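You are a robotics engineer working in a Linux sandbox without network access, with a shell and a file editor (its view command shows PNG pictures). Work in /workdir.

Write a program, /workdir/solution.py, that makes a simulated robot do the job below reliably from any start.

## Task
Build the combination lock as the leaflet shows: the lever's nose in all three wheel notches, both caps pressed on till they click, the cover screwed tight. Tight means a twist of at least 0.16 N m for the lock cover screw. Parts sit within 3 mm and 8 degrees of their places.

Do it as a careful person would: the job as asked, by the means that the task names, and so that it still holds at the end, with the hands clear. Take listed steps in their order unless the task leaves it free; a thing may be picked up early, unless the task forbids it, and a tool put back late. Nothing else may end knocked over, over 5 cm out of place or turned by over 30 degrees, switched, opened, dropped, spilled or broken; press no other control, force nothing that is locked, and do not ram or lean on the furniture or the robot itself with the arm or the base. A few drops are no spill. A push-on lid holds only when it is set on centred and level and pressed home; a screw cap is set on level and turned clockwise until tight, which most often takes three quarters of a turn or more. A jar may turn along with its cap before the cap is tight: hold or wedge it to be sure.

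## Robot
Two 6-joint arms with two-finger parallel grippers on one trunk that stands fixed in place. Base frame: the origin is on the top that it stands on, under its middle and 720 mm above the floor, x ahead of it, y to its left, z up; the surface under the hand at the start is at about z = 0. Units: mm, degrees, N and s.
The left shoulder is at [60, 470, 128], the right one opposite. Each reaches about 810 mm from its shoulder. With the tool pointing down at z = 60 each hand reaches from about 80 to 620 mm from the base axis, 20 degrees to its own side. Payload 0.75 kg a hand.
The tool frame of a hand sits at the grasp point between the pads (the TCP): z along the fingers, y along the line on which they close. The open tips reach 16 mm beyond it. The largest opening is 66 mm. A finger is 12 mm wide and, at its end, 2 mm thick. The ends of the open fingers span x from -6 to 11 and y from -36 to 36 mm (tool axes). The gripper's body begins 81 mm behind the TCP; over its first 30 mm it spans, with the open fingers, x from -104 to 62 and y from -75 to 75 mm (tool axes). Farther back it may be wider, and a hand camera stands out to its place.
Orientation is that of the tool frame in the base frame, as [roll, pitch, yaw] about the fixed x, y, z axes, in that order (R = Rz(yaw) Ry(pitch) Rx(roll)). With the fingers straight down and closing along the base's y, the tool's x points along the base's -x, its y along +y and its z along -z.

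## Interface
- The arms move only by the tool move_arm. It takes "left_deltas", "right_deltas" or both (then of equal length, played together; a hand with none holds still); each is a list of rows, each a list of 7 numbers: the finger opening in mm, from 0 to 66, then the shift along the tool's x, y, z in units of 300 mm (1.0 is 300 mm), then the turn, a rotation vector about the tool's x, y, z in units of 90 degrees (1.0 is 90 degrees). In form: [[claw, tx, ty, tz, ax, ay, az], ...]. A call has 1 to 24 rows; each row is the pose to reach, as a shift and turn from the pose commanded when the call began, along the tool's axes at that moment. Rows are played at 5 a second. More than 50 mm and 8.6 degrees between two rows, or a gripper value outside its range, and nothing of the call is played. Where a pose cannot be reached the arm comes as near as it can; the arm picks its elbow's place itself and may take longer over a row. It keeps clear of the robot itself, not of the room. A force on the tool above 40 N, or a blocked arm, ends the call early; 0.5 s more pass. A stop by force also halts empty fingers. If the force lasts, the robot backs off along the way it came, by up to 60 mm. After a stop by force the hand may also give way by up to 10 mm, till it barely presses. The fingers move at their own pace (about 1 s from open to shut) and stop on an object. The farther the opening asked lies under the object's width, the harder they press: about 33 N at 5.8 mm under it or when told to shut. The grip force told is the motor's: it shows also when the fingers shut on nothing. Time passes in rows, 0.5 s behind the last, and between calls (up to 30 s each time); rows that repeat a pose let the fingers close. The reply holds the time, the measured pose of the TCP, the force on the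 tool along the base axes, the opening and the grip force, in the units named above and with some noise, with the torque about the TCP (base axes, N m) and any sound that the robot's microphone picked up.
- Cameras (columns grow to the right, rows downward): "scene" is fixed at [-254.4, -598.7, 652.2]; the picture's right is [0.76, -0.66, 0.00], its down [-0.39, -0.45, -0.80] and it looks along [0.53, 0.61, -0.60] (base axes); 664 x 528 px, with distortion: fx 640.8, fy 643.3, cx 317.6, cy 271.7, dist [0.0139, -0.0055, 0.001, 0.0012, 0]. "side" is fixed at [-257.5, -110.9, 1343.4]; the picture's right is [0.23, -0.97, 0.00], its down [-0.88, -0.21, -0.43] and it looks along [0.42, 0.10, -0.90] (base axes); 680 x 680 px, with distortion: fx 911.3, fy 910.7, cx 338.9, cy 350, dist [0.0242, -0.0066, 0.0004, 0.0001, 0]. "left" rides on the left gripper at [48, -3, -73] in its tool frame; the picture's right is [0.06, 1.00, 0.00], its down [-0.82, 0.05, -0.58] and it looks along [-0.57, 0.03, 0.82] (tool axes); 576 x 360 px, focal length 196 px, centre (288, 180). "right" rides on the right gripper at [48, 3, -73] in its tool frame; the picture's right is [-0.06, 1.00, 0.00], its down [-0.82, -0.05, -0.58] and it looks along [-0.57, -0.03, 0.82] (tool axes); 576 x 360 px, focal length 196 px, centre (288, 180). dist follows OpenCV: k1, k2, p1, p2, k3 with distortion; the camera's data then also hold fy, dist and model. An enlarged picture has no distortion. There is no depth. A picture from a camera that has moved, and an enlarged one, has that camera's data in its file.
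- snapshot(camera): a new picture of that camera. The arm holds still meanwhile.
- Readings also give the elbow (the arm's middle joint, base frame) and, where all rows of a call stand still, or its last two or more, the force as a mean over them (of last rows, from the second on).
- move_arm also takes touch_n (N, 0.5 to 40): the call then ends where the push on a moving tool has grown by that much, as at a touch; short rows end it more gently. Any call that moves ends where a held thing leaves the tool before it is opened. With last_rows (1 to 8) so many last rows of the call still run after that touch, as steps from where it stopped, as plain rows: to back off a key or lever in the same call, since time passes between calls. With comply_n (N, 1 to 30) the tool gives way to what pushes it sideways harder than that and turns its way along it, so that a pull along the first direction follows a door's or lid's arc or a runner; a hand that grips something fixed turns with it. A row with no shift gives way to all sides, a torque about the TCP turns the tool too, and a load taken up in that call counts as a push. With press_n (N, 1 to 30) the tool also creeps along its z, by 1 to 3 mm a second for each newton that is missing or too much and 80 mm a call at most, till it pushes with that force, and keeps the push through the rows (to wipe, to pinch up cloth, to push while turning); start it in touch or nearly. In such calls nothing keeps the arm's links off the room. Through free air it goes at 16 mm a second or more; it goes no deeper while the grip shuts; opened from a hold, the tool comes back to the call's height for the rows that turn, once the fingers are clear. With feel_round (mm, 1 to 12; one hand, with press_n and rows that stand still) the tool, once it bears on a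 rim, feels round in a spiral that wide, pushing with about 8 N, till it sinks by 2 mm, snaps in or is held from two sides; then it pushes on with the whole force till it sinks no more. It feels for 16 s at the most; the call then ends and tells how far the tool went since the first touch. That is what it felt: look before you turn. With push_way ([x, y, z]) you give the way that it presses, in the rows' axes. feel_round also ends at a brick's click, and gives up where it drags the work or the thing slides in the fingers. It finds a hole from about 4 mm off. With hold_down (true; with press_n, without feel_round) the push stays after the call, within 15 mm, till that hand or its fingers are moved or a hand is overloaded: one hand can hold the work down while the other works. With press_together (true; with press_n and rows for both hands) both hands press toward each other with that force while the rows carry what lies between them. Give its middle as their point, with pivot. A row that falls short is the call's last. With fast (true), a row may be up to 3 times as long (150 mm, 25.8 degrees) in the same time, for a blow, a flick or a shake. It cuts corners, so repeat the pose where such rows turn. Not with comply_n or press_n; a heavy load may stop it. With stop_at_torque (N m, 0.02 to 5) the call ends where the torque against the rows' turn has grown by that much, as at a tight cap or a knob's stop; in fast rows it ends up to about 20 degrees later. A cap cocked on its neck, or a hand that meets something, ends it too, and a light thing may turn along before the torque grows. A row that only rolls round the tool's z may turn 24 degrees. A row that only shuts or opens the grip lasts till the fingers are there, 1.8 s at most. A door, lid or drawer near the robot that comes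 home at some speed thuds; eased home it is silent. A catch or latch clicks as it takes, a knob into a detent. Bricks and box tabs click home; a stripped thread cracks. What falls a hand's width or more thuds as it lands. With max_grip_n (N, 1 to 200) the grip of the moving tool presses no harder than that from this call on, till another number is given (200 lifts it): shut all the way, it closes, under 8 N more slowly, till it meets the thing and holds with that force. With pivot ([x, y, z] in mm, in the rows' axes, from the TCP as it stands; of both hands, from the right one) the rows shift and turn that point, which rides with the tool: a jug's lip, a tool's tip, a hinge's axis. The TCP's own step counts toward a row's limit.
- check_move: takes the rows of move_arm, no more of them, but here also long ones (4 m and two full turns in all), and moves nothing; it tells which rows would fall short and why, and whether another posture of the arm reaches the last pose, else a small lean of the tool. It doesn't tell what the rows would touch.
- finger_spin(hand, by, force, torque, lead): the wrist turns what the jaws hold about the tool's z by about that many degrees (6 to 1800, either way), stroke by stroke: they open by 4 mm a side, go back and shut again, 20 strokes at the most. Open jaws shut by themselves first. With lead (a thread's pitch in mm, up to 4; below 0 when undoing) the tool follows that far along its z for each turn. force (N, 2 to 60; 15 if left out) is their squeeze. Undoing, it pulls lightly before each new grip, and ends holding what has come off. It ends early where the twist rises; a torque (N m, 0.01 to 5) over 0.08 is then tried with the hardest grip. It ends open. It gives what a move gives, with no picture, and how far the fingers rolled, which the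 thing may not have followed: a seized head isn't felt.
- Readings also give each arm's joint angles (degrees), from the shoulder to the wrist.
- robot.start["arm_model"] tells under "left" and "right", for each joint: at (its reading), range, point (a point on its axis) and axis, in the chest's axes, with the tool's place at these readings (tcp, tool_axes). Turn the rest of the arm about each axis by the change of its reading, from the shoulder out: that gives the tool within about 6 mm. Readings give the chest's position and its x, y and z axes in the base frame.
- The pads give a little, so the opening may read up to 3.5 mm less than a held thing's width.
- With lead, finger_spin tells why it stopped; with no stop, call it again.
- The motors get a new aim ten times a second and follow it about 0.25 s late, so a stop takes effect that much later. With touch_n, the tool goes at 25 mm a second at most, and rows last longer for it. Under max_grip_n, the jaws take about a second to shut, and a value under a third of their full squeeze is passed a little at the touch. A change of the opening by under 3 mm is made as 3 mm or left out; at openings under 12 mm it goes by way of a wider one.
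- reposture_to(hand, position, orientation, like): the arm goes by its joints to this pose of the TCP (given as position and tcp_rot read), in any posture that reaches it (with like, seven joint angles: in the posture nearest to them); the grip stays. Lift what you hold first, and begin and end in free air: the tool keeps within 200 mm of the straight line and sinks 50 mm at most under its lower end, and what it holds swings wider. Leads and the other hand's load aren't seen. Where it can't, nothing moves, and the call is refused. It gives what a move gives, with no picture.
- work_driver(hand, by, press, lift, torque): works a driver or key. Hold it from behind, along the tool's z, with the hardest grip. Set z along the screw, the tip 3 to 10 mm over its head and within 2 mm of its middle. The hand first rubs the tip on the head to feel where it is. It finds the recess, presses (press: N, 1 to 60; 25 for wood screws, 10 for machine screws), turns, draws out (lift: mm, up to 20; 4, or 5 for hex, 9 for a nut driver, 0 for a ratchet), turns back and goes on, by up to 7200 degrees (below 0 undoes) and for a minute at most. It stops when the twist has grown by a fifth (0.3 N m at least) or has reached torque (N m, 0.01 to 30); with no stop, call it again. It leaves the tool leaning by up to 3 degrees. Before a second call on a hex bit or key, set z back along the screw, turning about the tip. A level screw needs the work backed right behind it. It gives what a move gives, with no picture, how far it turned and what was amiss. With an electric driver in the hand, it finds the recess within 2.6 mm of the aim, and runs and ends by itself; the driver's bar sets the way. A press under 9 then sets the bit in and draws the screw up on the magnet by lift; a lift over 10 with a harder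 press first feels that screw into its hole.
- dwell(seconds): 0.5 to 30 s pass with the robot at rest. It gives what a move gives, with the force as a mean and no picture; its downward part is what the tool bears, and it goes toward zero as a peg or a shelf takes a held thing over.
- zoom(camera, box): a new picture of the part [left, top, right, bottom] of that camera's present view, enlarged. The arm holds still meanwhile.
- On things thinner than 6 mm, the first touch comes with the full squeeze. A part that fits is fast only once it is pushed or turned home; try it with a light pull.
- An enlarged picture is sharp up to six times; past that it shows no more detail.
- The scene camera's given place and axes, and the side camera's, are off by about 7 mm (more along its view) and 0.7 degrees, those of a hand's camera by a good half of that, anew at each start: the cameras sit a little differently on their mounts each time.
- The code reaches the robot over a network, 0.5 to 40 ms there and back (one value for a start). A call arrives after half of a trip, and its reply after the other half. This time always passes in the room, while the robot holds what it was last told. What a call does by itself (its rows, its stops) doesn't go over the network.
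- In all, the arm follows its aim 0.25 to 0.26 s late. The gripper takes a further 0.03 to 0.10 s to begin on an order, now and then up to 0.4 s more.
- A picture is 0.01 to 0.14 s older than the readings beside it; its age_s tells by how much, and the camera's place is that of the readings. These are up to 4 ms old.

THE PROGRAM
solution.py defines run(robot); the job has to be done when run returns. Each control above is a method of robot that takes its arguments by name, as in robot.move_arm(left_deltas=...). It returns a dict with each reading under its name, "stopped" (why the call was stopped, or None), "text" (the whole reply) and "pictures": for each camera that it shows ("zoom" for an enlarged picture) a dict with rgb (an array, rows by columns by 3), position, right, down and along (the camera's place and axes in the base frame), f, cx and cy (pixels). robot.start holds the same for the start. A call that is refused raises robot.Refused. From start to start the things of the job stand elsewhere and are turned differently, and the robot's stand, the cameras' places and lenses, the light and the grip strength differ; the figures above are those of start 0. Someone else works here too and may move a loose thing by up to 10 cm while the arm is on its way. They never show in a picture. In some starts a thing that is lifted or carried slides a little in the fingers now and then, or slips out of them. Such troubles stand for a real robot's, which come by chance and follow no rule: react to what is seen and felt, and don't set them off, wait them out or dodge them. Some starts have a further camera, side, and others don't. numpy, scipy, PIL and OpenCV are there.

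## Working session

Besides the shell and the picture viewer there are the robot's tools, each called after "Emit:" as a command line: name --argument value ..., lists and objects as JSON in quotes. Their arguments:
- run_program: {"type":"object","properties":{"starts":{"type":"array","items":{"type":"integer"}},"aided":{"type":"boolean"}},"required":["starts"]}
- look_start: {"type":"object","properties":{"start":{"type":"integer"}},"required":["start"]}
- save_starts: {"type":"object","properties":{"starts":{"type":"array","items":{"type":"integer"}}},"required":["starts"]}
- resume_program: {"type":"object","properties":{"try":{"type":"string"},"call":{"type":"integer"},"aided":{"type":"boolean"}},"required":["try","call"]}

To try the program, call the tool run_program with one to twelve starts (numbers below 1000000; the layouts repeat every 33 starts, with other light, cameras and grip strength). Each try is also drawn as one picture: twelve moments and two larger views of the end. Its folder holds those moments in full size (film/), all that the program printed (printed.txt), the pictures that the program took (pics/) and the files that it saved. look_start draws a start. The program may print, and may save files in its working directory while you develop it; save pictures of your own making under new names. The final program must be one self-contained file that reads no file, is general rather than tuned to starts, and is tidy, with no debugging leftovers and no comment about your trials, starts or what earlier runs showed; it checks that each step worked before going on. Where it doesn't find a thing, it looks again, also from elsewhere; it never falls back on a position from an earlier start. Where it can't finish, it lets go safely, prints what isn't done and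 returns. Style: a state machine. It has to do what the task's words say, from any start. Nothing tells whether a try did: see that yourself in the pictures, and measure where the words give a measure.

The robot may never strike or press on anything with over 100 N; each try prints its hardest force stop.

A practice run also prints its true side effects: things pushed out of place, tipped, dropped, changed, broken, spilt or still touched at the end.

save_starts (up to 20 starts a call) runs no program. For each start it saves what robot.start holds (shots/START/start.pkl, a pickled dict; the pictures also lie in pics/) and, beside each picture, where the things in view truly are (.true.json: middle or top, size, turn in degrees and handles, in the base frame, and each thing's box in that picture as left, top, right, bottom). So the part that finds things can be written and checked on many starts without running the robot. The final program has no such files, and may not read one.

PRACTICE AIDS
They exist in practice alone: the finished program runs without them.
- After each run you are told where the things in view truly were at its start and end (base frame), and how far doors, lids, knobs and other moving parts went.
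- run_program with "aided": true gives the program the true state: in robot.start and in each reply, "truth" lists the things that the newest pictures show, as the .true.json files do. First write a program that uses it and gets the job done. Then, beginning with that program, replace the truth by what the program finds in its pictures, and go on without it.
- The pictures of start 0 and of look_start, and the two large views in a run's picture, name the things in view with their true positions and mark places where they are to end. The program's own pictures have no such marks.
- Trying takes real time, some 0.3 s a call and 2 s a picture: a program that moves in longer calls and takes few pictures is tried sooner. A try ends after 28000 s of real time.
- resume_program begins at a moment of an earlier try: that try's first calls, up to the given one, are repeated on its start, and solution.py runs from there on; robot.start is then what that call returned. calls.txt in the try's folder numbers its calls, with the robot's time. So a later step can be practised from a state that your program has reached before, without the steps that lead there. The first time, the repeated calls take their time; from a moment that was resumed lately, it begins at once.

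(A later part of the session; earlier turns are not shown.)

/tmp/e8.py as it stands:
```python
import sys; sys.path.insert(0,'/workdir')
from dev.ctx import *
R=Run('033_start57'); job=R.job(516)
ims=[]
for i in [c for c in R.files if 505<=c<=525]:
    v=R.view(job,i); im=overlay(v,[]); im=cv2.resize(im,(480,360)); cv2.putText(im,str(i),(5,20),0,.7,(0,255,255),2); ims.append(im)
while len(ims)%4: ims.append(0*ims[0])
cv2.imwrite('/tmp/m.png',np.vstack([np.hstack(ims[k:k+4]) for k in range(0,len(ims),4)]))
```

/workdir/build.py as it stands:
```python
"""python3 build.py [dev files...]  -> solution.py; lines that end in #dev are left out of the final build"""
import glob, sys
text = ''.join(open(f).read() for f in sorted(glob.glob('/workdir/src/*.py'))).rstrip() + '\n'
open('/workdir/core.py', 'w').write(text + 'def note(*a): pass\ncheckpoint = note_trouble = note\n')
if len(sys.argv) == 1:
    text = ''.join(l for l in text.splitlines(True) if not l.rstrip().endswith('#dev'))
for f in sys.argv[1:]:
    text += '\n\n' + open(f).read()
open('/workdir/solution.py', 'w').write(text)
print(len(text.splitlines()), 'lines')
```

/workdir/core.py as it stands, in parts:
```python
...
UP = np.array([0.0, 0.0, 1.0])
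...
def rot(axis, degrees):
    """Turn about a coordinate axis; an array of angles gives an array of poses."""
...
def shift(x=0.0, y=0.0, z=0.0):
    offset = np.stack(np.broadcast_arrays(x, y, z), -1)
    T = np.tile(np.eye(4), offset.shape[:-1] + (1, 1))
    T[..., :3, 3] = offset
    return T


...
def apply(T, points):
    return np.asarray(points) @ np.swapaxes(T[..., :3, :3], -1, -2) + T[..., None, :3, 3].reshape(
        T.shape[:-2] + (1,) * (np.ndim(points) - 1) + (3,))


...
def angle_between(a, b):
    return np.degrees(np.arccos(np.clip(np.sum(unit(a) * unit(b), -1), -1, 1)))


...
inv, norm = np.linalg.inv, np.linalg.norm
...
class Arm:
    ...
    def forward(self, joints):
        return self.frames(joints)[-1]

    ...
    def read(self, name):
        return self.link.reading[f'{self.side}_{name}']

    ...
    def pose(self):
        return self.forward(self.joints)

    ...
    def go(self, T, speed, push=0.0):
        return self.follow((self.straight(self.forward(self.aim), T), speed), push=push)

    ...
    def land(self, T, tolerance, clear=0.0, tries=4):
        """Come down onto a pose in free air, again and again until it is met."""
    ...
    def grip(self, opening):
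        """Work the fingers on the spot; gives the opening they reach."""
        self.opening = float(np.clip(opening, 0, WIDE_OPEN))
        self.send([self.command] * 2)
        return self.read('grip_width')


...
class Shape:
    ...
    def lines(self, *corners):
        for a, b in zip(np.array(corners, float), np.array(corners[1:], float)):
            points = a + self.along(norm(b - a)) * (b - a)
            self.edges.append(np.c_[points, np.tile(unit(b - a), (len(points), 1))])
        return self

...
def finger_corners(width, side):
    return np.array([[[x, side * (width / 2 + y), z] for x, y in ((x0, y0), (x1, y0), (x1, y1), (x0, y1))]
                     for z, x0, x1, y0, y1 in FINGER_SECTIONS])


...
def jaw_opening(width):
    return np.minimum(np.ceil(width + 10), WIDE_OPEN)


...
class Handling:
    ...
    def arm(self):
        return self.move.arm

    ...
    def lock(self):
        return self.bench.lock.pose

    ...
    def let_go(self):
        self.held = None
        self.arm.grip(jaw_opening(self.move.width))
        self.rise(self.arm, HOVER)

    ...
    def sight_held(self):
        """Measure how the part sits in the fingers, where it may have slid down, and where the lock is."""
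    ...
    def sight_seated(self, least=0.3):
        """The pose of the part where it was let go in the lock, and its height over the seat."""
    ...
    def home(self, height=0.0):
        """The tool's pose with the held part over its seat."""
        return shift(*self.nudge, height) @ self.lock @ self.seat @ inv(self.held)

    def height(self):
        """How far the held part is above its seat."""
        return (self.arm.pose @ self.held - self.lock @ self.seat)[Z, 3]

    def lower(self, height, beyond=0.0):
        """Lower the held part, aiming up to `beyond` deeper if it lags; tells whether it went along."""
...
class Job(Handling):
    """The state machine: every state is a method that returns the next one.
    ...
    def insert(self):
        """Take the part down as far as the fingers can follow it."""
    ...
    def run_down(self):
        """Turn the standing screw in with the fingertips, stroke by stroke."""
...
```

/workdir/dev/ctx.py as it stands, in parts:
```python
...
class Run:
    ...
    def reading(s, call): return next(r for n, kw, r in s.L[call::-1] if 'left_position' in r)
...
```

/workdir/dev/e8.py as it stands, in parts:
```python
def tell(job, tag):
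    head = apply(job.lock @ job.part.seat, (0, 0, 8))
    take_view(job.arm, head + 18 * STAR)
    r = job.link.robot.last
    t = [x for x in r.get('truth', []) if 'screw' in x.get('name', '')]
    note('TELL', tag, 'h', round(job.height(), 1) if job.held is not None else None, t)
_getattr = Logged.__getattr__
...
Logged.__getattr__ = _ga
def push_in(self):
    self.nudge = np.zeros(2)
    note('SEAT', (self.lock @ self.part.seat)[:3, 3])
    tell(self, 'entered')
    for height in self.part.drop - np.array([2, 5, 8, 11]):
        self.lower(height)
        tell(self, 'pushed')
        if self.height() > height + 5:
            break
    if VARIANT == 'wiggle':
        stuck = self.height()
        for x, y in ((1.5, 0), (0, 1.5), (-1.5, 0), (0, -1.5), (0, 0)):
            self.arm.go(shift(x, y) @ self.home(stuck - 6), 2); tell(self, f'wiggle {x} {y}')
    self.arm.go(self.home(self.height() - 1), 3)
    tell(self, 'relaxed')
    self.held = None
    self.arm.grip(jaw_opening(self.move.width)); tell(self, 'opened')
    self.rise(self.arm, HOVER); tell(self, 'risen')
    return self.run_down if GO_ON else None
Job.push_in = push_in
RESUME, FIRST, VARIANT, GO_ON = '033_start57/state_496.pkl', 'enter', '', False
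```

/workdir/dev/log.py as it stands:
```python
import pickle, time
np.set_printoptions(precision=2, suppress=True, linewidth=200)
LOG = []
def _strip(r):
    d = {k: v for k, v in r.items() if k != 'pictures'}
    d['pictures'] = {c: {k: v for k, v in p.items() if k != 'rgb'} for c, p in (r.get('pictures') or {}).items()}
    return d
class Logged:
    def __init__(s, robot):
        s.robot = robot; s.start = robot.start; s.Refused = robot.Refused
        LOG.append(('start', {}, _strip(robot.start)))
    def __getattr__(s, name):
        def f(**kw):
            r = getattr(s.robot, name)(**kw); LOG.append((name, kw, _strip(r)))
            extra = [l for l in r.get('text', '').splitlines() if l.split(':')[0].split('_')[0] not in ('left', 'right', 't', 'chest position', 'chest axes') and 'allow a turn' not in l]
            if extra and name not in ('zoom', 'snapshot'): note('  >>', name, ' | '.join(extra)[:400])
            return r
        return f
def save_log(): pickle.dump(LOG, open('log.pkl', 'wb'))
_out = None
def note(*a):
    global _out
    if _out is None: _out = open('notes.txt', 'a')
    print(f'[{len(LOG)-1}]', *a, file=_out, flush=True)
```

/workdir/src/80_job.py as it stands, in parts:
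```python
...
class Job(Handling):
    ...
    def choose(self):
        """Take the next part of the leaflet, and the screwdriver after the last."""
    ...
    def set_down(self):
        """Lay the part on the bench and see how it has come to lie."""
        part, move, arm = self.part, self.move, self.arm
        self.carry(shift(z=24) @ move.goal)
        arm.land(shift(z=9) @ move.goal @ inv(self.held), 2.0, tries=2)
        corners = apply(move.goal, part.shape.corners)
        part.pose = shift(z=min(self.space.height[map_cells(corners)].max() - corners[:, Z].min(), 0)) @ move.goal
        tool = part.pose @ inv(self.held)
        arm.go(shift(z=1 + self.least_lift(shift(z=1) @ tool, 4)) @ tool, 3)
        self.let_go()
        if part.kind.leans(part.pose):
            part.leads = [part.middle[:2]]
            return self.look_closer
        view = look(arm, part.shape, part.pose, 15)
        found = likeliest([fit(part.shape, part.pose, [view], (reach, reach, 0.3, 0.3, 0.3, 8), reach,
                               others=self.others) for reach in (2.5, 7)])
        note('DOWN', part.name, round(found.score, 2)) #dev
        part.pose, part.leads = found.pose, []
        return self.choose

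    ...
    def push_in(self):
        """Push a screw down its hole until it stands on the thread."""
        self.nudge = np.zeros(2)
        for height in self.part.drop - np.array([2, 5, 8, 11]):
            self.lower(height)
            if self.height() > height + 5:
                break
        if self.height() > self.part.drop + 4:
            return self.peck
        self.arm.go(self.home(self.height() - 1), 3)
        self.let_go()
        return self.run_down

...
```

View /tmp/m.png

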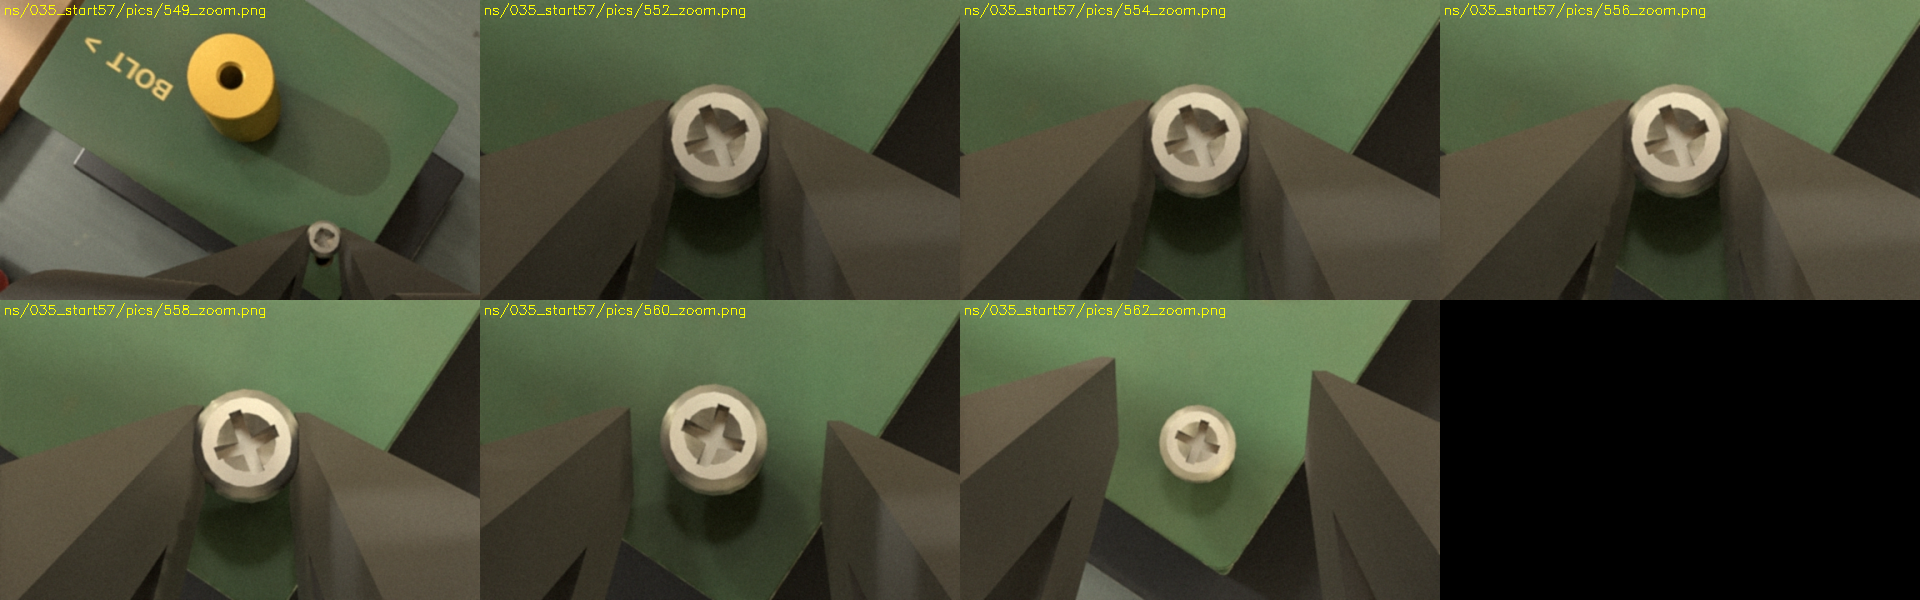

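```bash
cd /workdir; python3 - <<'EOF'
s=open('dev/e8.py').read()
s=s.replace("note('TELL', tag, 'h', round(job.height(), 1) if job.held is not None else None, t)",
"note('TELL', tag, 'h', round(job.height(), 1) if job.held is not None else None, [(x['centre'], x['yaw'], x['tilt'], x['foot_top_z']) for x in t if x['centre'][1] > 50], 'tool', job.arm.pose[:3, 3], job.arm.read('wrist_force'))")
s=s.replace("self.home(self.height() - 1), 3)","self.home(self.height() - 3), 3)")
s=s.replace("'enter', '', False","'enter', 'wiggle', False")
s+="\nJob.report = lambda self: None\n"
open('dev/e8.py','w').write(s)
EOF
python3 build.py dev/log.py dev/h.py dev/e8.py
```

```text
2428 lines
```

Emit:
resume_program --try "033_start57" --call 496 --aided true

```text
start 57: the program ran to its end; ended at 969 s after 23 calls; force stops 0; side effects: none; picture: runs/036_start57/film.png
truly, at the start (base frame, mm): brass lock wheel middle [349.0, 351.0, 21.0], turned -84.0 degrees; wheel spacer middle [425.0, 323.0, 20.0], turned -119.0 degrees; steel lock wheel middle [231.0, 313.0, 21.0], turned -179.0 degrees; wheel spacer middle [397.0, 272.0, 20.0], turned -119.0 degrees; copper lock wheel middle [274.0, 392.0, 21.0], turned -49.0 degrees; wheel spacer middle [369.0, 222.0, 20.0], turned -119.0 degrees; drive disc middle [305.0, 272.0, 21.0], turned -119.0 degrees; lock bolt middle [107.0, 32.0, 18.0], turned 73.0 degrees; lock lever middle [122.0, -93.0, 12.0], turned 11.0 degrees; relock spring middle [238.0, -148.0, 18.0], turned 119.0 degrees; relock plunger middle [163.0, -41.0, 11.0], turned 41.0 degrees; lock cover middle [441.0, 48.0, 39.0], turned -68.0 degrees; post cap middle [149.0, -270.0, 6.0], turned 39.0 degrees; lever cap middle [170.0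, -200.0, 6.0], turned -165.0 degrees; lock cover screw middle [537.0, -217.0, 4.0], turned -23.0 degrees; lock cover screw middle [480.0, -152.0, 4.0], turned -109.0 degrees
truly, at the end (base frame, mm): lock bolt middle [278.0, 4.0, 47.0], turned -89.0 degrees; lock cover middle [278.0, 51.0, 62.0], turned -90.0 degrees; lock cover screw middle [247.0, -4.0, 82.0], turned -143.0 degrees; lock cover screw middle [310.0, 106.0, 87.0], turned 54.0 degrees; lock plate middle [278.0, 50.0, 41.0], turned -90.0 degrees; lamp hood middle [425.0, -445.0, 50.0], turned -90.0 degrees; lamp mirror middle [295.0, -384.0, 37.0], turned -90.0 degrees; green heat filter middle [295.0, -353.0, 37.0], turned -90.0 degrees; colour slide middle [295.0, -415.0, 37.0], turned -90.0 degrees; steel-framed lens middle [295.0, -446.0, 37.0], turned -90.0 degrees; lens rack middle [295.0, -415.0, 13.0], turned -90.0 degrees; wheel board middle [315.0, 317.0, 13.0], turned -119.0 degrees; lock parts board middle [309.0, -197.0, 9.0], turned -92.0 degrees; red cross-head screwdriver middle [428.0, -150.0, 15.0], turned -90.0 degrees; lock leaflet middle [634.0, 50.0, 133.0], turned -90.0 degrees; projector leaflet middle [634.0, -710.0, 133.0], turned -90.0 degrees
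```

```bash
cd /workdir; cut -c1-220 runs/036_start57/notes.txt | grep -v "  push"
```

```text
[0] == enter screw 2 call 496 t 953.6 real 0 cpu 1
[1]   land [ 0.33 -0.27  0.37] [ 0.    0.02 -0.12 -0.01  0.03  0.05]
[2] == push_in screw 2 call 498 t 957.2 real 8 cpu 1
[2] SEAT [308.45 105.33  83.79]
[3] TELL entered h 8.0 [([309.0, 107.0, 89.0], 54.0, 0, [81.0, 97.0])] tool [318.11 110.72  99.87] [0.6, -0.5, 5.1]
[5] TELL pushed h 7.9 [([309.0, 107.0, 89.0], 54.0, 0, [80.0, 97.0])] tool [318.12 110.82  99.78] [2.3, -1.5, 7.8]
[7] TELL pushed h 8.0 [([310.0, 106.0, 89.0], 54.0, 1, [80.0, 97.0])] tool [318.24 110.41  99.8 ] [4.1, -0.4, 12.8]
[9] TELL wiggle 1.5 0 h 8.0 [([310.0, 106.0, 89.0], 54.0, 1, [80.0, 97.0])] tool [318.83 110.13  99.8 ] [-8.6, 5.8, 4.5]
[11] TELL wiggle 0 1.5 h 8.0 [([310.0, 106.0, 89.0], 54.0, 1, [81.0, 97.0])] tool [318.64 110.32  99.79] [6.8, -6.2, 6.5]
[13] TELL wiggle -1.5 0 h 7.9 [([310.0, 106.0, 89.0], 55.0, 0, [81.0, 97.0])] tool [318.64 110.31  99.79] [1.3, -0.5, 4.6]
[15] TELL wiggle 0 -1.5 h 8.0 [([310.0, 106.0, 89.0], 54.0, 1, [80.0, 97.0])] tool [318.73 110.22  99.79] [-8.2, 6.8, 4.4]
[17] TELL wiggle 0 0 h 7.9 [([310.0, 106.0, 89.0], 54.0, 0, [80.0, 97.0])] tool [318.63 110.22  99.79] [6.2, -6.0, 6.1]
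[19] TELL relaxed h 8.7 [([310.0, 107.0, 89.0], 54.0, 0, [81.0, 97.0])] tool [318.71 111.02 100.58] [-5.7, 3.5, -1.7]
[21] TELL opened h None [([310.0, 106.0, 87.0], 54.0, 0, [79.0, 95.0])] tool [319.31 110.32 100.27] [2.3, -0.6, 0.5]
[23] TELL risen h None [([310.0, 106.0, 87.0], 54.0, 0, [79.0, 95.0])] tool [317.23 112.84 139.03] [-1.1, 1.0, -4.4]
```

```bash
cd /workdir; cat > /tmp/e9.py <<'EOF'
import sys; sys.path.insert(0,'/workdir')
from dev.ctx import *
np.set_printoptions(precision=1, suppress=True, linewidth=200)
rows=[]
for d in sorted(glob.glob('/workdir/runs/03[1-3]_*')):
    run=os.path.basename(d)
    try: R=Run(run)
    except Exception as e: continue
    for n,l in R.lines('^== push_in'):
        nxt=next((m,t) for m,t in R.notes if m>n and t.startswith('== '))
        if 'run_down' not in nxt[1]: continue
        job=R.job(n); job.link.reading=R.reading(nxt[0]-3); arm=job.arm; T=arm.pose
        tips=apply(T,np.vstack([finger_corners(11,s)[0] for s in (-1,1)]))
        top=(job.lock@job.part.seat)[2,3]
        job.link.reading=R.reading(nxt[0]-2); T2=arm.pose
        job.link.reading=R.reading(nxt[0]-1); T3=arm.pose
        seated=next(t for m,t in R.notes if m>nxt[0] and t.startswith('SEATED'))
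        h=(T@job.held)[2,3]-top
        rows.append((round(tips[:,2].min()-top,1), round(h,1), round(float(angle_between(T[:3,2],-UP))), (T2-T)[:3,3], apply(inv(T2),T3[:3,3]), run, seated[15:52], seated[-20:]))
for r in sorted(rows,key=lambda r:r[0]): print(*r)
EOF
./py -W ignore /tmp/e9.py
```

```text
0.9 5.9 25 [0.6 0.1 2.4] [ 0.   0.  -0.1] 031_start30 [-0.24 -0.06  4.82  0.18 -0.53  0.  ] ] [0.56, 0.77, 0.77]
1.1 5.9 25 [-0.2 -0.2  0.6] [-0.9  1.3 -0.2] 033_start55 [ 0.25 -0.45  4.92  0.6   0.54  0.  ] ] [0.63, 0.75, 0.76]
1.3 5.6 25 [-0.3  0.1  1.9] [-1.   0.3 -0.1] 033_start60 [-0.   -0.34  6.07  0.45 -0.22  0.  ] ] [0.43, 0.68, 0.67]
1.4 6.5 25 [ 0.1 -0.1  0.4] [ 0.  -0.1 -0.2] 032_start36 [ 0.26  0.11  3.46 -0.59 -0.04 -0.  ] ] [0.73, 0.74, 0.75]
1.4 6.6 25 [-0.  -0.1  0.2] [-0.3 -0.7 -0.3] 032_start50 [-0.06  0.43  4.81 -0.49 -0.3  -0.  ] ] [0.71, 0.76, 0.76]
1.4 5.9 30 [-0.3  0.4  1.1] [-0.3 -0.3 -0.1] 032_start59 [-0.08 -0.24  5.8   0.33 -0.37  0.  ] ] [0.67, 0.72, 0.72]
1.4 6.8 25 [-0.1 -0.2  0.2] [ 0.1 -0.2 -0.8] 033_start42 [ 0.3  -1.18  4.84  1.53  0.48  0.  ] ] [0.66, 0.72, 0.73]
1.4 5.9 30 [-0.4 -0.2  1.5] [-0.   0.1 -0.1] 033_start55 [ 0.15 -0.19  3.84  0.03  0.18  0.  ] ] [0.66, 0.68, 0.68]
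1.5 5.1 25 [ 0.2 -0.3  1.9] [-0.5 -0.6 -0.2] 032_start61 [ 0.75  0.24  2.61 -0.65  0.71  0.  ] ] [0.74, 0.75, 0.75]
1.5 6.3 30 [-0.   0.1  0.4] [-0.1 -1.5 -0.8] 033_start57 [ 0.17 -0.04  3.33 -0.02  0.1  -0.  ] ] [0.69, 0.69, 0.69]
1.6 7.0 30 [ 0.2 -0.1  0.2] [-0.8 -0.3 -0.6] 032_start47 [-0.71  1.03  4.6  -1.17 -0.9  -0.  ]  ] [0.7, 0.77, 0.78]
1.6 6.2 24 [-0.3 -0.9  2.3] [ 0.   0.6 -0.1] 033_start34 [-0.28  0.91  4.53 -1.32 -0.56 -0.  ] ] [0.72, 0.74, 0.75]
1.7 7.2 30 [-0.1 -0.2  0.8] [ 0.   0.  -0.2] 031_start25 [-0.52  0.65  5.01 -0.96 -0.79 -0.  ] ] [0.59, 0.74, 0.76]
1.7 6.0 30 [-0.1 -0.2 -0. ] [-0.2 -0.5 -1.2] 031_start29 [ 0.08  0.5   6.36 -0.97  0.29 -0.01] 1] [0.5, 0.73, 0.72]
1.7 6.8 30 [-0.2  0.   1.6] [ 0.4 -0.5 -0.6] 032_start50 [ 0.87 -0.96  5.79  1.22  0.73 -0.  ] ] [0.37, 0.73, 0.73]
1.7 6.7 25 [-0.   0.   1.1] [-0.3  0.  -0.3] 033_start38 [ 0.43 -0.56  5.39  0.7   0.89  0.  ] ] [0.53, 0.76, 0.77]
1.7 6.9 30 [-0.2 -0.1  5. ] [ 1.1 -2.   0.1] 033_start42 [-0.37 -0.69  7.    1.25 -0.65  0.  ] ] [0.36, 0.67, 0.66]
1.8 6.5 25 [-0.2  0.3  0.5] [ 0.1  0.1 -0.1] 032_start45 [-0.3   0.34  5.96 -0.78 -0.26 -0.  ] ] [0.47, 0.71, 0.71]
1.9 8.4 35 [-0.1  0.3  0.2] [-1.1  0.4 -0.7] 031_start24 [-1.6   0.27  5.66 -0.53 -1.77 -0.04] ] [0.36, 0.61, 0.65]
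1.9 7.1 34 [0.3 0.6 1.5] [-0.2 -0.4 -0.1] 032_start61 [-1.07  0.4   3.68 -0.31 -1.    0.01] ] [0.67, 0.68, 0.67]
1.9 6.5 40 [-0.   0.2  0. ] [-0.1  0.6 -0.8] 033_start37 [-0.4   0.93  5.8  -1.38 -0.09 -0.01] ] [0.46, 0.72, 0.72]
2.0 6.4 26 [ 0.4 -0.8  0.9] [ 0.1  0.1 -0.2] 031_start24 [-0.37  0.08  5.27 -0.08 -0.54 -0.  ] ] [0.53, 0.77, 0.76]
2.0 7.3 30 [-0.  -0.2  5.2] [ 0.1 -0.1 -0.1] 032_start51 [ 0.39 -0.29  4.59  0.36  0.23 -0.  ] ] [0.68, 0.68, 0.69]
2.0 7.2 35 [-0.1  0.   0.1] [-0.4 -0.8 -0.5] 033_start34 [-0.69  0.61  7.4  -1.16 -0.66 -0.01] ] [0.41, 0.45, 0.67]
2.0 8.0 35 [-0.1  0.1  0.5] [ 0.4 -0.6 -0.3] 033_start52 [-1.1   1.38  4.56 -1.88 -1.17 -0.03] ] [0.35, 0.64, 0.38]
2.0 7.0 31 [ 0.3 -1.5  1.2] [0.1 0.5 0.4] 033_start60 [-0.29  0.25 -1.76 -0.5  -0.31 -0.  ]  ] [0.37, 0.28, 0.2]
2.1 7.4 35 [-0.1 -0.2  0.1] [-0.1 -0.  -0.4] 031_start29 [ 0.4   0.35  6.41 -0.73  0.63 -0.  ]  ] [0.5, 0.69, 0.69]
2.1 6.3 35 [ 0. -0.  0.] [ 0.2  0.3 -0.1] 031_start31 [-0.89  0.5   6.97 -1.03 -0.89 -0.01] ] [0.41, 0.63, 0.71]
2.1 6.8 25 [ 0.2 -0.4  2.2] [ 0.   0.1 -0.2] 032_start45 [-0.28  0.45  3.35 -0.93 -0.67 -0.01] 1] [0.7, 0.72, 0.73]
2.1 8.1 30 [-0.6 -0.2  0.6] [ 1.   0.2 -1.7] 032_start54 [ 0.23 -0.47  5.58  0.6   0.49  0.  ] ] [0.53, 0.76, 0.76]
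2.1 5.5 25 [ 0.  -0.5  1.9] [-0.3 -0.3 -0.8] 032_start54 [ 0.58 -1.38  5.61  1.39  0.47 -0.01] ] [0.34, 0.69, 0.69]
2.1 7.0 30 [-0.2  0.5  2.1] [ 0.9 -0.6 -1.8] 033_start37 [-0.35 -0.02  5.6   0.03 -0.23  0.  ] ] [0.53, 0.76, 0.76]
2.2 7.3 35 [0.  0.6 0.3] [-0.4  0.8 -0.5] 032_start36 [-0.69 -0.02  6.   -0.04 -0.63 -0.  ] ] [0.48, 0.68, 0.68]
2.3 6.8 25 [-0.3 -0.2  0.6] [ 0.3 -0.9 -0.4] 031_start32 [-0.71  0.76  5.21 -0.91 -1.   -0.  ]  ] [0.5, 0.76, 0.76]
2.3 7.0 35 [0.2 0.5 0.9] [ 0.8  0.4 -1. ] 031_start32 [ 0.13  0.14  5.79 -0.36  0.35  0.  ] ] [0.45, 0.69, 0.69]
2.3 6.9 30 [0.  0.  0.1] [ 0.8  0.5 -0.7] 033_start53 [ 0.63 -0.92  5.07  1.17  0.94  0.01] 1] [0.5, 0.76, 0.77]
2.4 6.7 30 [-0.   0.1  0.3] [ 0.  -0.1 -0.2] 031_start23 [-0.59 -0.06  7.18  0.43 -1.15  0.01] 1] [0.48, 0.5, 0.71]
2.4 6.1 30 [-0.1  0.   0.1] [-1.   0.  -0.4] 031_start30 [-1.49  0.33  5.77 -0.78 -1.54 -0.01] 01] [0.4, 0.43, 0.7]
2.4 7.2 35 [-0.2  0.2  0.7] [ 0.1  0.6 -0.7] 032_start46 [ 0.07  0.17  5.8  -0.43  0.33 -0.  ] ] [0.48, 0.69, 0.69]
2.4 8.0 30 [ 0.2 -0.8  0.2] [-0.6  0.2 -0.2] 033_start57 [ 0.59 -0.42  5.71  0.56  0.44  0.  ] ] [0.49, 0.76, 0.75]
2.4 8.0 35 [0.3 1.9 0.9] [ 0.2 -0.8  0. ] 033_start57 [-1.35  0.72 -3.21 -1.8  -1.5  -0.02] ] [0.43, 0.17, 0.17]
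2.5 6.3 25 [ 0.  -0.2  0.3] [ 0.1  0.3 -1.6] 032_start48 [-0.78  0.89  4.94 -1.19 -1.07 -0.01] ] [0.58, 0.75, 0.76]
2.5 8.5 40 [ 0.1 -0.1  0.1] [-0.5  0.7 -0.9] 032_start48 [-1.24  0.18  6.21 -0.39 -1.15 -0.01] 01] [0.37, 0.7, 0.7]
2.5 8.2 31 [-0.4  0.8  3.3] [-0.3 -0.4 -0.1] 033_start41 [ 0.32 -0.52  4.95  0.64  0.16  0.01] ] [0.71, 0.73, 0.73]
2.6 5.3 25 [-0.  -0.   1.6] [-0.2  1.2 -0.4] 032_start47 [-0.29 -0.03  4.39 -0.03 -0.47 -0.  ] ] [0.68, 0.69, 0.69]
2.6 7.9 31 [-0.1  0.   0.2] [ 0.5  0.2 -1.1] 032_start51 [ 0.34  0.6   2.31 -1.28  0.54 -0.  ] ] [0.69, 0.71, 0.51]
2.6 7.9 30 [-0.1 -1.2  3.4] [-0.1  0.6 -0.2] 033_start41 [ 0.18  0.43  5.31 -0.75 -0.08  0.  ] ] [0.65, 0.74, 0.74]
2.7 7.1 30 [-0.   0.1  0.2] [-0.2  0.1 -0.1] 031_start23 [ 0.85  0.39  7.33 -1.1   1.04 -0.01] 1] [0.43, 0.49, 0.7]
2.7 7.0 30 [-0.3  0.1  0.2] [-0.5 -1.  -0.5] 031_start27 [-0.84  0.91  5.35 -1.1  -1.11  0.  ] ] [0.55, 0.74, 0.77]
2.7 6.5 25 [ 0.1 -0.   1.8] [-0.2  0.7 -1.6] 032_start46 [ 0.06 -0.1   5.78  0.01 -0.22  0.  ] ] [0.49, 0.73, 0.73]
2.9 6.0 25 [-0.2 -0.   0.1] [-1.2  1.7 -0.2] 033_start60 [-1.24  0.36  4.6  -0.21 -1.26 -0.01] ] [0.65, 0.76, 0.76]
3.1 6.5 25 [-0.1  0.5  0.7] [-0.1  0.1 -0.3] 032_start59 [-0.27  0.03  4.74  0.03 -0.41 -0.  ] ] [0.73, 0.73, 0.74]
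3.3 8.0 30 [0.1 0.7 1.9] [ 0.1 -0.  -0.1] 033_start52 [ 0.94  0.56  4.42 -0.92  1.03 -0.  ]  ] [0.7, 0.73, 0.74]
3.4 6.8 25 [-0.5  0.5  0.5] [-1.3  0.1 -0.4] 031_start25 [-0.86  0.27  5.22 -0.57 -0.9   0.  ]  ] [0.44, 0.71, 0.7]
3.4 7.1 35 [-0.3 -0.1  2.2] [-0.1 -0.4 -0.5] 031_start27 [-1.6   0.56  6.9  -1.04 -1.64 -0.01] 1] [0.3, 0.39, 0.66]
3.7 8.1 30 [-0.3 -1.2 -0.1] [ 0.3 -0.1 -0.2] 031_start31 [ 0.63 -0.48  5.28  0.77  0.98  0.  ]  ] [0.5, 0.76, 0.75]
```

```bash
cd /workdir; python3 - <<'EOF'
s=open('dev/e8.py').read()
s=s[:s.index('def push_in(self):')]+'''
def trials(self):
    arm = self.arm; rng = np.random.default_rng(SEED); width = jaw_opening(self.move.width)
    for k in range(10):
        self.nudge = np.zeros(2)
        arm.land(self.home(self.part.entry + 3), 0.8)
        self.lower(self.part.entry - 5)
        at = arm.forward(arm.aim)
        self.nudge = apply(rot(Z, rng.uniform(0, 360)), (OFF, 0, 0))[:2]
        for height in self.part.drop - np.array([2, 5, 8, 11]):
            self.lower(height)
            if self.height() > height + 5:
                break
        before = arm.pose
        if VARIANT == 'relax':
            arm.go(self.home(self.height() - 1), 3)
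        note('TRIAL', k, self.nudge, 'relax moved', (arm.pose - before)[:3, 3])
        tell(self, 'before')
        arm.grip(width); tell(self, 'opened')
        s = [x for x in self.link.robot.last['truth'] if 'screw' in x['name'] and x['centre'][1] > 50]
        if not s or s[0]['tilt'] > 10: return
        self.nudge = np.zeros(2)
        arm.go(self.home(25), 6); arm.land(self.home(self.part.drop + 1.0), 0.6, clear=8)
        arm.grip(0); arm.go(self.home(self.part.entry + 12), 4)
        if self.link.reading['stopped']: return
        self.sight_held()
Job.trials = trials
RESUME, FIRST, VARIANT, OFF, SEED = '033_start57/state_496.pkl', 'trials', 'relax', 1.5, 1
Job.report = lambda self: None
Job.recover = lambda self, a, b: None
'''
open('dev/e8.py','w').write(s)
EOF
python3 build.py dev/log.py dev/h.py dev/e8.py
```

```text
2435 lines
```

Emit:
resume_program --try "033_start57" --call 496 --aided true

```text
start 57: the program ran to its end; ended at 964 s after 9 calls; force stops 0; side effects: none; picture: runs/037_start57/film.png
truly, at the start (base frame, mm): brass lock wheel middle [349.0, 351.0, 21.0], turned -84.0 degrees; wheel spacer middle [425.0, 323.0, 20.0], turned -119.0 degrees; steel lock wheel middle [231.0, 313.0, 21.0], turned -179.0 degrees; wheel spacer middle [397.0, 272.0, 20.0], turned -119.0 degrees; copper lock wheel middle [274.0, 392.0, 21.0], turned -49.0 degrees; wheel spacer middle [369.0, 222.0, 20.0], turned -119.0 degrees; drive disc middle [305.0, 272.0, 21.0], turned -119.0 degrees; lock bolt middle [107.0, 32.0, 18.0], turned 73.0 degrees; lock lever middle [122.0, -93.0, 12.0], turned 11.0 degrees; relock spring middle [238.0, -148.0, 18.0], turned 119.0 degrees; relock plunger middle [163.0, -41.0, 11.0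], turned 41.0 degrees; lock cover middle [441.0, 48.0, 39.0], turned -68.0 degrees; post cap middle [149.0, -270.0, 6.0], turned 39.0 degrees; lever cap middle [170.0, -200.0, 6.0], turned -165.0 degrees; lock cover screw middle [537.0, -217.0, 4.0], turned -23.0 degrees; lock cover screw middle [480.0, -152.0, 4.0], turned -109.0 degrees
truly, at the end (base frame, mm): lock bolt middle [278.0, 4.0, 47.0], turned -89.0 degrees; lock cover middle [278.0, 51.0, 62.0], turned -90.0 degrees; lock cover screw middle [247.0, -4.0, 82.0], turned -143.0 degrees; lock cover screw middle [307.0, 105.0, 87.0], turned 106.0 degrees; lock plate middle [278.0, 50.0, 41.0], turned -90.0 degrees; lamp hood middle [425.0, -445.0, 50.0], turned -90.0 degrees; lamp mirror middle [295.0, -384.0, 37.0], turned -90.0 degrees; green heat filter middle [295.0, -353.0, 37.0], turned -90.0 degrees; colour slide middle [295.0, -415.0, 37.0], turned -90.0 degrees; steel-framed lens middle [295.0, -446.0, 37.0], turned -90.0 degrees; wheel board middle [315.0, 317.0, 13.0], turned -119.0 degrees; lens rack middle [295.0, -415.0, 13.0], turned -90.0 degrees; red cross-head screwdriver middle [428.0, -150.0, 15.0], turned -90.0 degrees; lock parts board middle [309.0, -197.0, 9.0], turned -92.0 degrees; lock leaflet middle [634.0, 50.0, 133.0], turned -90.0 degrees; projector leaflet middle [634.0, -710.0, 133.0], turned -90.0 degrees
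```

```bash
cd /workdir; cut -c1-170 runs/037_start57/notes.txt | grep -E "TRIAL|TELL|HELD|TROUBLE|>>"
```

```text
[6] TRIAL 0 [-1.5  -0.11] relax moved [-1.02  0.8   0.99]
[7] TELL before h 8.7 [([309.0, 108.0, 89.0], 56.0, 1, [81.0, 97.0])] tool [317.82 111.62 100.59] [-2.0, 2.2, -3.1]
[9] TELL opened h 8.5 [([307.0, 105.0, 87.0], 106.0, 51, [76.0, 98.0])] tool [318.22 111.82 100.38] [-0.3, 0.9, -0.3]
```

```bash
cd /workdir; sed -i "s/'trials', 'relax', 1.5, 1/'trials', 'none', 1.5, 1/" dev/e8.py; python3 build.py dev/log.py dev/h.py dev/e8.py
```

```text
2435 lines
```

Emit:
resume_program --try "033_start57" --call 496 --aided true

```text
start 57: the program ran to its end; ended at 1063 s after 82 calls; force stops 0; side effects: none; picture: runs/038_start57/film.png
truly, at the start (base frame, mm): brass lock wheel middle [349.0, 351.0, 21.0], turned -84.0 degrees; wheel spacer middle [425.0, 323.0, 20.0], turned -119.0 degrees; steel lock wheel middle [231.0, 313.0, 21.0], turned -179.0 degrees; wheel spacer middle [397.0, 272.0, 20.0], turned -119.0 degrees; copper lock wheel middle [274.0, 392.0, 21.0], turned -49.0 degrees; wheel spacer middle [369.0, 222.0, 20.0], turned -119.0 degrees; drive disc middle [305.0, 272.0, 21.0], turned -119.0 degrees; lock bolt middle [107.0, 32.0, 18.0], turned 73.0 degrees; lock lever middle [122.0, -93.0, 12.0], turned 11.0 degrees; relock spring middle [238.0, -148.0, 18.0], turned 119.0 degrees; relock plunger middle [163.0, -41.0, 11.0], turned 41.0 degrees; lock cover middle [441.0, 48.0, 39.0], turned -68.0 degrees; post cap middle [149.0, -270.0, 6.0], turned 39.0 degrees; lever cap middle [170.0, -200.0, 6.0], turned -165.0 degrees; lock cover screw middle [537.0, -217.0, 4.0], turned -23.0 degrees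; lock cover screw middle [480.0, -152.0, 4.0], turned -109.0 degrees
truly, at the end (base frame, mm): lock bolt middle [278.0, 5.0, 47.0], turned -88.0 degrees; lock cover middle [277.0, 51.0, 62.0], turned -89.0 degrees; lock cover screw middle [247.0, -4.0, 82.0], turned -143.0 degrees; lock cover screw middle [310.0, 107.0, 87.0], turned 55.0 degrees; lock plate middle [278.0, 51.0, 41.0], turned -90.0 degrees; lamp hood middle [425.0, -445.0, 50.0], turned -90.0 degrees; lamp mirror middle [295.0, -384.0, 37.0], turned -90.0 degrees; green heat filter middle [295.0, -353.0, 37.0], turned -90.0 degrees; colour slide middle [295.0, -415.0, 37.0], turned -90.0 degrees; steel-framed lens middle [295.0, -446.0, 37.0], turned -90.0 degrees; wheel board middle [315.0, 317.0, 13.0], turned -119.0 degrees; lens rack middle [295.0, -415.0, 13.0], turned -90.0 degrees; lock parts board middle [309.0, -197.0, 9.0], turned -92.0 degrees; red cross-head screwdriver middle [428.0, -150.0, 15.0], turned -90.0 degrees; lock leaflet middle [634.0, 50.0, 133.0], turned -90.0 degrees; projector leaflet middle [634.0, -710.0, 133.0], turned -90.0 degrees
```

```bash
cd /workdir; cut -c1-170 runs/038_start57/notes.txt | grep -E "TRIAL|TELL|HELD|TROUBLE|>>"
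```

```text
[4] TRIAL 0 [-1.5  -0.11] relax moved [0. 0. 0.]
[5] TELL before h 7.9 [([310.0, 106.0, 88.0], 54.0, 2, [80.0, 97.0])] tool [318.53 110.22  99.79] [1.3, 0.7, 10.8]
[7] TELL opened h 8.2 [([310.0, 106.0, 87.0], 54.0, 0, [79.0, 95.0])] tool [319.13 109.52  99.99] [1.4, -1.6, 0.0]
[16]   HELD [-1.15  0.06  0.28  0.06  0.59  1.08] [0.65]
[23] TRIAL 1 [ 1.43 -0.46] relax moved [0. 0. 0.]
[24] TELL before h 7.5 [([310.0, 106.0, 87.0], 54.0, 0, [79.0, 95.0])] tool [318.92 110.33  99.89] [4.5, -0.5, 12.0]
[26] TELL opened h 7.6 [([310.0, 106.0, 87.0], 54.0, 0, [79.0, 95.0])] tool [319.03 110.23  99.99] [2.2, -1.0, 1.0]
[33]   HELD [-1.09  0.06  0.29  0.06  0.43  1.08] [0.66]
[39] TRIAL 2 [0.93 1.18] relax moved [0. 0. 0.]
[40] TELL before h 7.5 [([310.0, 106.0, 87.0], 53.0, 0, [79.0, 95.0])] tool [318.34 110.32  99.9 ] [3.2, -2.1, 10.8]
[42] TELL opened h 7.6 [([310.0, 106.0, 87.0], 53.0, 0, [79.0, 95.0])] tool [318.85 109.72 100.01] [0.5, -1.1, 0.5]
[50]   HELD [-1.15  0.06  0.3   0.06  0.45  1.06] [0.69]
[55] TRIAL 3 [ 1.42 -0.48] relax moved [0. 0. 0.]
[56] TELL before h 7.4 [([310.0, 106.0, 87.0], 51.0, 0, [79.0, 95.0])] tool [318.04 110.23  99.81] [3.6, -0.5, 12.0]
[58] TELL opened h 7.5 [([310.0, 106.0, 87.0], 51.0, 0, [79.0, 95.0])] tool [318.14 110.12  99.91] [0.9, -1.0, 1.2]
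[65]   HELD [-1.03  0.06  0.31  0.06  0.56  1.12] [0.68]
[71] TRIAL 4 [-0.57  1.39] relax moved [0. 0. 0.]
[72] TELL before h 7.5 [([310.0, 107.0, 87.0], 50.0, 0, [79.0, 95.0])] tool [318.06 110.7   99.81] [5.0, -3.2, 12.9]
[74] TELL opened h 7.6 [([310.0, 107.0, 87.0], 50.0, 0, [79.0, 95.0])] tool [318.67 110.2   99.91] [1.2, -1.7, 0.3]
[81]   HELD [-1.34  0.08  0.77  0.06  0.65  1.01] [0.56]
[82]   >> move_arm stopped in row 3 (left hand): the held thing left the tool; the commanded pose is now the measured one
[82] TROUBLE trials Trouble('the arm met something on its way down')
```

```bash
cd /workdir; cat > /tmp/p4.py <<'EOF'
import sys; sys.path.insert(0,'/workdir')
from dev.ed import sub, cut
sub('src/80_job.py',
('''        """Push a screw down its hole until it stands on the thread."""''',
'''        """Push a screw down its hole, and let go while pushing: that keeps its tip centred in the bore."""'''),
('''        self.arm.go(self.home(self.height() - 1), 3)
        self.let_go()
        return self.run_down''','''        self.let_go()
        return self.run_down'''))
sub('dev/e8.py',
("if not s or s[0]['tilt'] > 10: return","if not s or s[0]['tilt'] > 10:\n            self.let_go(); return self.run_down"),
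("'trials', 'none'","'trials', 'relax'"),
("Job.recover = lambda self, a, b: None","_choose = Job.choose\ndef choose(self):\n    return None if all(p.fitted for p in self.bench.parts) else _choose(self)\nJob.choose = choose"))
EOF
./py /tmp/p4.py; python3 build.py dev/log.py dev/h.py dev/e8.py
```

```text
2438 lines
```

Emit:
resume_program --try "033_start57" --call 496

```text
start 57: the program ran to its end; ended at 1323 s after 178 calls; force stops 0; side effects: none; picture: runs/039_start57/film.png
truly, at the start (base frame, mm): brass lock wheel middle [349.0, 351.0, 21.0], turned -84.0 degrees; wheel spacer middle [425.0, 323.0, 20.0], turned -119.0 degrees; steel lock wheel middle [231.0, 313.0, 21.0], turned -179.0 degrees; wheel spacer middle [397.0, 272.0, 20.0], turned -119.0 degrees; copper lock wheel middle [274.0, 392.0, 21.0], turned -49.0 degrees; wheel spacer middle [369.0, 222.0, 20.0], turned -119.0 degrees; drive disc middle [305.0, 272.0, 21.0], turned -119.0 degrees; lock bolt middle [107.0, 32.0, 18.0], turned 73.0 degrees; lock lever middle [122.0, -93.0, 12.0], turned 11.0 degrees; relock spring middle [238.0, -148.0, 18.0], turned 119.0 degrees; relock plunger middle [163.0, -41.0, 11.0], turned 41.0 degrees; lock cover middle [441.0, 48.0, 39.0], turned -68.0 degrees; post cap middle [149.0, -270.0, 6.0], turned 39.0 degrees; lever cap middle [170.0, -200.0, 6.0], turned -165.0 degrees; lock cover screw middle [537.0, -217.0, 4.0], turned -23.0 degrees; lock cover screw middle [480.0, -152.0, 4.0], turned -109.0 degrees
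truly, at the end (base frame, mm): lock bolt middle [278.0, 4.0, 47.0], turned -88.0 degrees; lock cover middle [277.0, 50.0, 62.0], turned -89.0 degrees; lock cover screw middle [247.0, -4.0, 82.0], turned -143.0 degrees; lock cover screw middle [309.0, 107.0, 81.0], turned -154.0 degrees; lock plate middle [278.0, 50.0, 41.0], turned -90.0 degrees; lamp hood middle [425.0, -445.0, 50.0], turned -90.0 degrees; lamp mirror middle [295.0, -384.0, 37.0], turned -90.0 degrees; green heat filter middle [295.0, -353.0, 37.0], turned -90.0 degrees; colour slide middle [295.0, -415.0, 37.0], turned -90.0 degrees; steel-framed lens middle [295.0, -446.0, 37.0], turned -90.0 degrees; lens rack middle [295.0, -415.0, 13.0], turned -90.0 degrees; wheel board middle [315.0, 317.0, 13.0], turned -119.0 degrees; lock parts board middle [309.0, -197.0, 9.0], turned -92.0 degrees; red cross-head screwdriver middle [428.0, -150.0, 15.0], turned -90.0 degrees; lock leaflet middle [634.0, 50.0, 133.0], turned -90.0 degrees; projector leaflet middle [634.0, -710.0, 133.0], turned -90.0 degrees
```

```bash
cd /workdir; cut -c1-230 runs/039_start57/notes.txt | grep -E "TRIAL|TELL|TROUBLE|>> |== |CLOSER|SEATED|PLAN|FOUND|AT " | grep -v "stops so far"
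```

```text
[0] == trials screw 2 call 496 t 953.6 real 0 cpu 1
[5] TRIAL 0 [-1.5  -0.11] relax moved [0.06 0.31 0.17]
[6] TELL before h 8.0 [] tool [318.42 110.72  99.88] [-0.1, 0.2, -3.8]
[8] TELL opened h 8.0 [] tool [318.42 110.92  99.88] [-3.0, 1.0, -1.4]
[8] TROUBLE trials KeyError('truth')
[8] == put_back screw 2 call 504 t 962.1 real 29 cpu 1
[18] == clear screw 2 call 514 t 982.0 real 66 cpu 2
[26] == survey screw 2 call 522 t 996.3 real 81 cpu 2
[118] FOUND screw 2 [(92, 89, 0.29, 0.38), (-36, -61, 0.16, 0.24), (93, 87, 0.15, 0.38), (-41, 165, 0.15, 0.0), (-22, -58, 0.13, 0.25), (226, 310, 0.13, 0.02), (416, -158, 0.12, 0.23), (382, -113, 0.11, 0.21), (255, -107, 0.1, 0.0
[118] FOUND screw 2 [(303, -42, 0.41, 0.2), (505, -68, 0.38, 0.0), (277, 47, 0.36, 0.24), (513, -146, 0.35, 0.0), (57, -68, 0.34, 0.0), (510, -1, 0.34, 0.0), (511, -15, 0.33, 0.0), (511, 120, 0.3, 0.0), (512, 89, 0.28, 0.0), (505,
[118] == choose screw 2 call 614 t 1158.9 real 326 cpu 49
[118] == plan screw 2 call 614 t 1158.9 real 326 cpu 49
[118] PLAN screw 2 left 12.5 final tilts [41, 35] [  65.   26.  106.   40.   71. -133.] [ 72.  23.  90. -35.  78. -67.] pt [ 4.64  0.   13.53]
[118] == approach screw 2 call 614 t 1158.9 real 336 cpu 60
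[122] AT screw 2 0.65 155
[122] == grasp screw 2 call 618 t 1198.1 real 373 cpu 60
[125] == align screw 2 call 621 t 1203.3 real 380 cpu 60
[130] == enter screw 2 call 626 t 1211.3 real 395 cpu 60
[132] == push_in screw 2 call 628 t 1214.8 real 403 cpu 60
[136] == run_down screw 2 call 632 t 1220.5 real 423 cpu 60
[141] SEATED screw 2 [ 0.43 -0.52  5.    0.65  0.38 -0.  ] [0.69, 0.69, 0.69]
[174]   >> move_arm stopped in row 15 (left hand): the held thing left the tool; the commanded pose is now the measured one
[176] == inspect screw 2 call 672 t 1322.8 real 783 cpu 61
[178] SEATED screw 2 [-0.16  0.14 -0.79 -0.12 -0.24  0.  ] [0.72, 0.73, 0.43]
[178] == choose screw 2 call 674 t 1322.8 real 785 cpu 62
```

```bash
cd /workdir; cat > /tmp/p4.py <<'EOF'
import sys; sys.path.insert(0,'/workdir')
from dev.ed import sub, cut
sub('dev/e8.py',
("arm.go(self.home(self.height() - 1), 3)","arm.go(shift(-1, 2.2) @ self.home(self.height() + 0.3), 3)"),
("Job.choose = choose","Job.choose = choose\n_rd = Job.run_down\ndef run_down(self):\n    self.tries['rd'] += 1\n    return _rd(self) if self.tries['rd'] == 1 and not self.troubles else self.sight_seated() and None\nJob.run_down = run_down"))
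EOF
./py /tmp/p4.py; python3 build.py dev/log.py dev/h.py dev/e8.py
```

```text
2443 lines
```

Emit:
resume_program --try "033_start57" --call 496 --aided true

```text
start 57: the program ran to its end; ended at 1179 s after 173 calls; force stops 0; side effects: sl screw1 is still touched; picture: runs/040_start57/film.png
truly, at the start (base frame, mm): brass lock wheel middle [349.0, 351.0, 21.0], turned -84.0 degrees; wheel spacer middle [425.0, 323.0, 20.0], turned -119.0 degrees; steel lock wheel middle [231.0, 313.0, 21.0], turned -179.0 degrees; wheel spacer middle [397.0, 272.0, 20.0], turned -119.0 degrees; copper lock wheel middle [274.0, 392.0, 21.0], turned -49.0 degrees; wheel spacer middle [369.0, 222.0, 20.0], turned -119.0 degrees; drive disc middle [305.0, 272.0, 21.0], turned -119.0 degrees; lock bolt middle [107.0, 32.0, 18.0], turned 73.0 degrees; lock lever middle [122.0, -93.0, 12.0], turned 11.0 degrees; relock spring middle [238.0, -148.0, 18.0], turned 119.0 degrees; relock plunger middle [163.0, -41.0, 11.0], turned 41.0 degrees; lock cover middle [441.0, 48.0, 39.0], turned -68.0 degrees; post cap middle [149.0, -270.0, 6.0], turned 39.0 degrees; lever cap middle [170.0, -200.0, 6.0], turned -165.0 degrees; lock cover screw middle [537.0, -217.0, 4.0], turned -23.0 degrees; lock cover screw middle [480.0, -152.0, 4.0], turned -109.0 degrees
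truly, at the end (base frame, mm): lock bolt middle [278.0, 5.0, 47.0], turned -88.0 degrees; lock cover middle [277.0, 52.0, 62.0], turned -89.0 degrees; lock cover screw middle [248.0, -3.0, 82.0], turned -142.0 degrees; lock cover screw middle [309.0, 110.0, 99.0], turned 53.0 degrees; lock plate middle [278.0, 51.0, 41.0], turned -89.0 degrees; lamp hood middle [425.0, -445.0, 50.0], turned -90.0 degrees; lamp mirror middle [295.0, -384.0, 37.0], turned -90.0 degrees; green heat filter middle [295.0, -353.0, 37.0], turned -90.0 degrees; colour slide middle [295.0, -415.0, 37.0], turned -90.0 degrees; steel-framed lens middle [295.0, -446.0, 37.0], turned -90.0 degrees; wheel board middle [315.0, 317.0, 13.0], turned -119.0 degrees; lens rack middle [295.0, -415.0, 13.0], turned -90.0 degrees; lock parts board middle [309.0, -197.0, 9.0], turned -92.0 degrees; red cross-head screwdriver middle [428.0, -150.0, 15.0], turned -90.0 degrees; lock leaflet middle [634.0, 50.0, 133.0], turned -90.0 degrees; projector leaflet middle [634.0, -710.0, 133.0], turned -90.0 degrees
```

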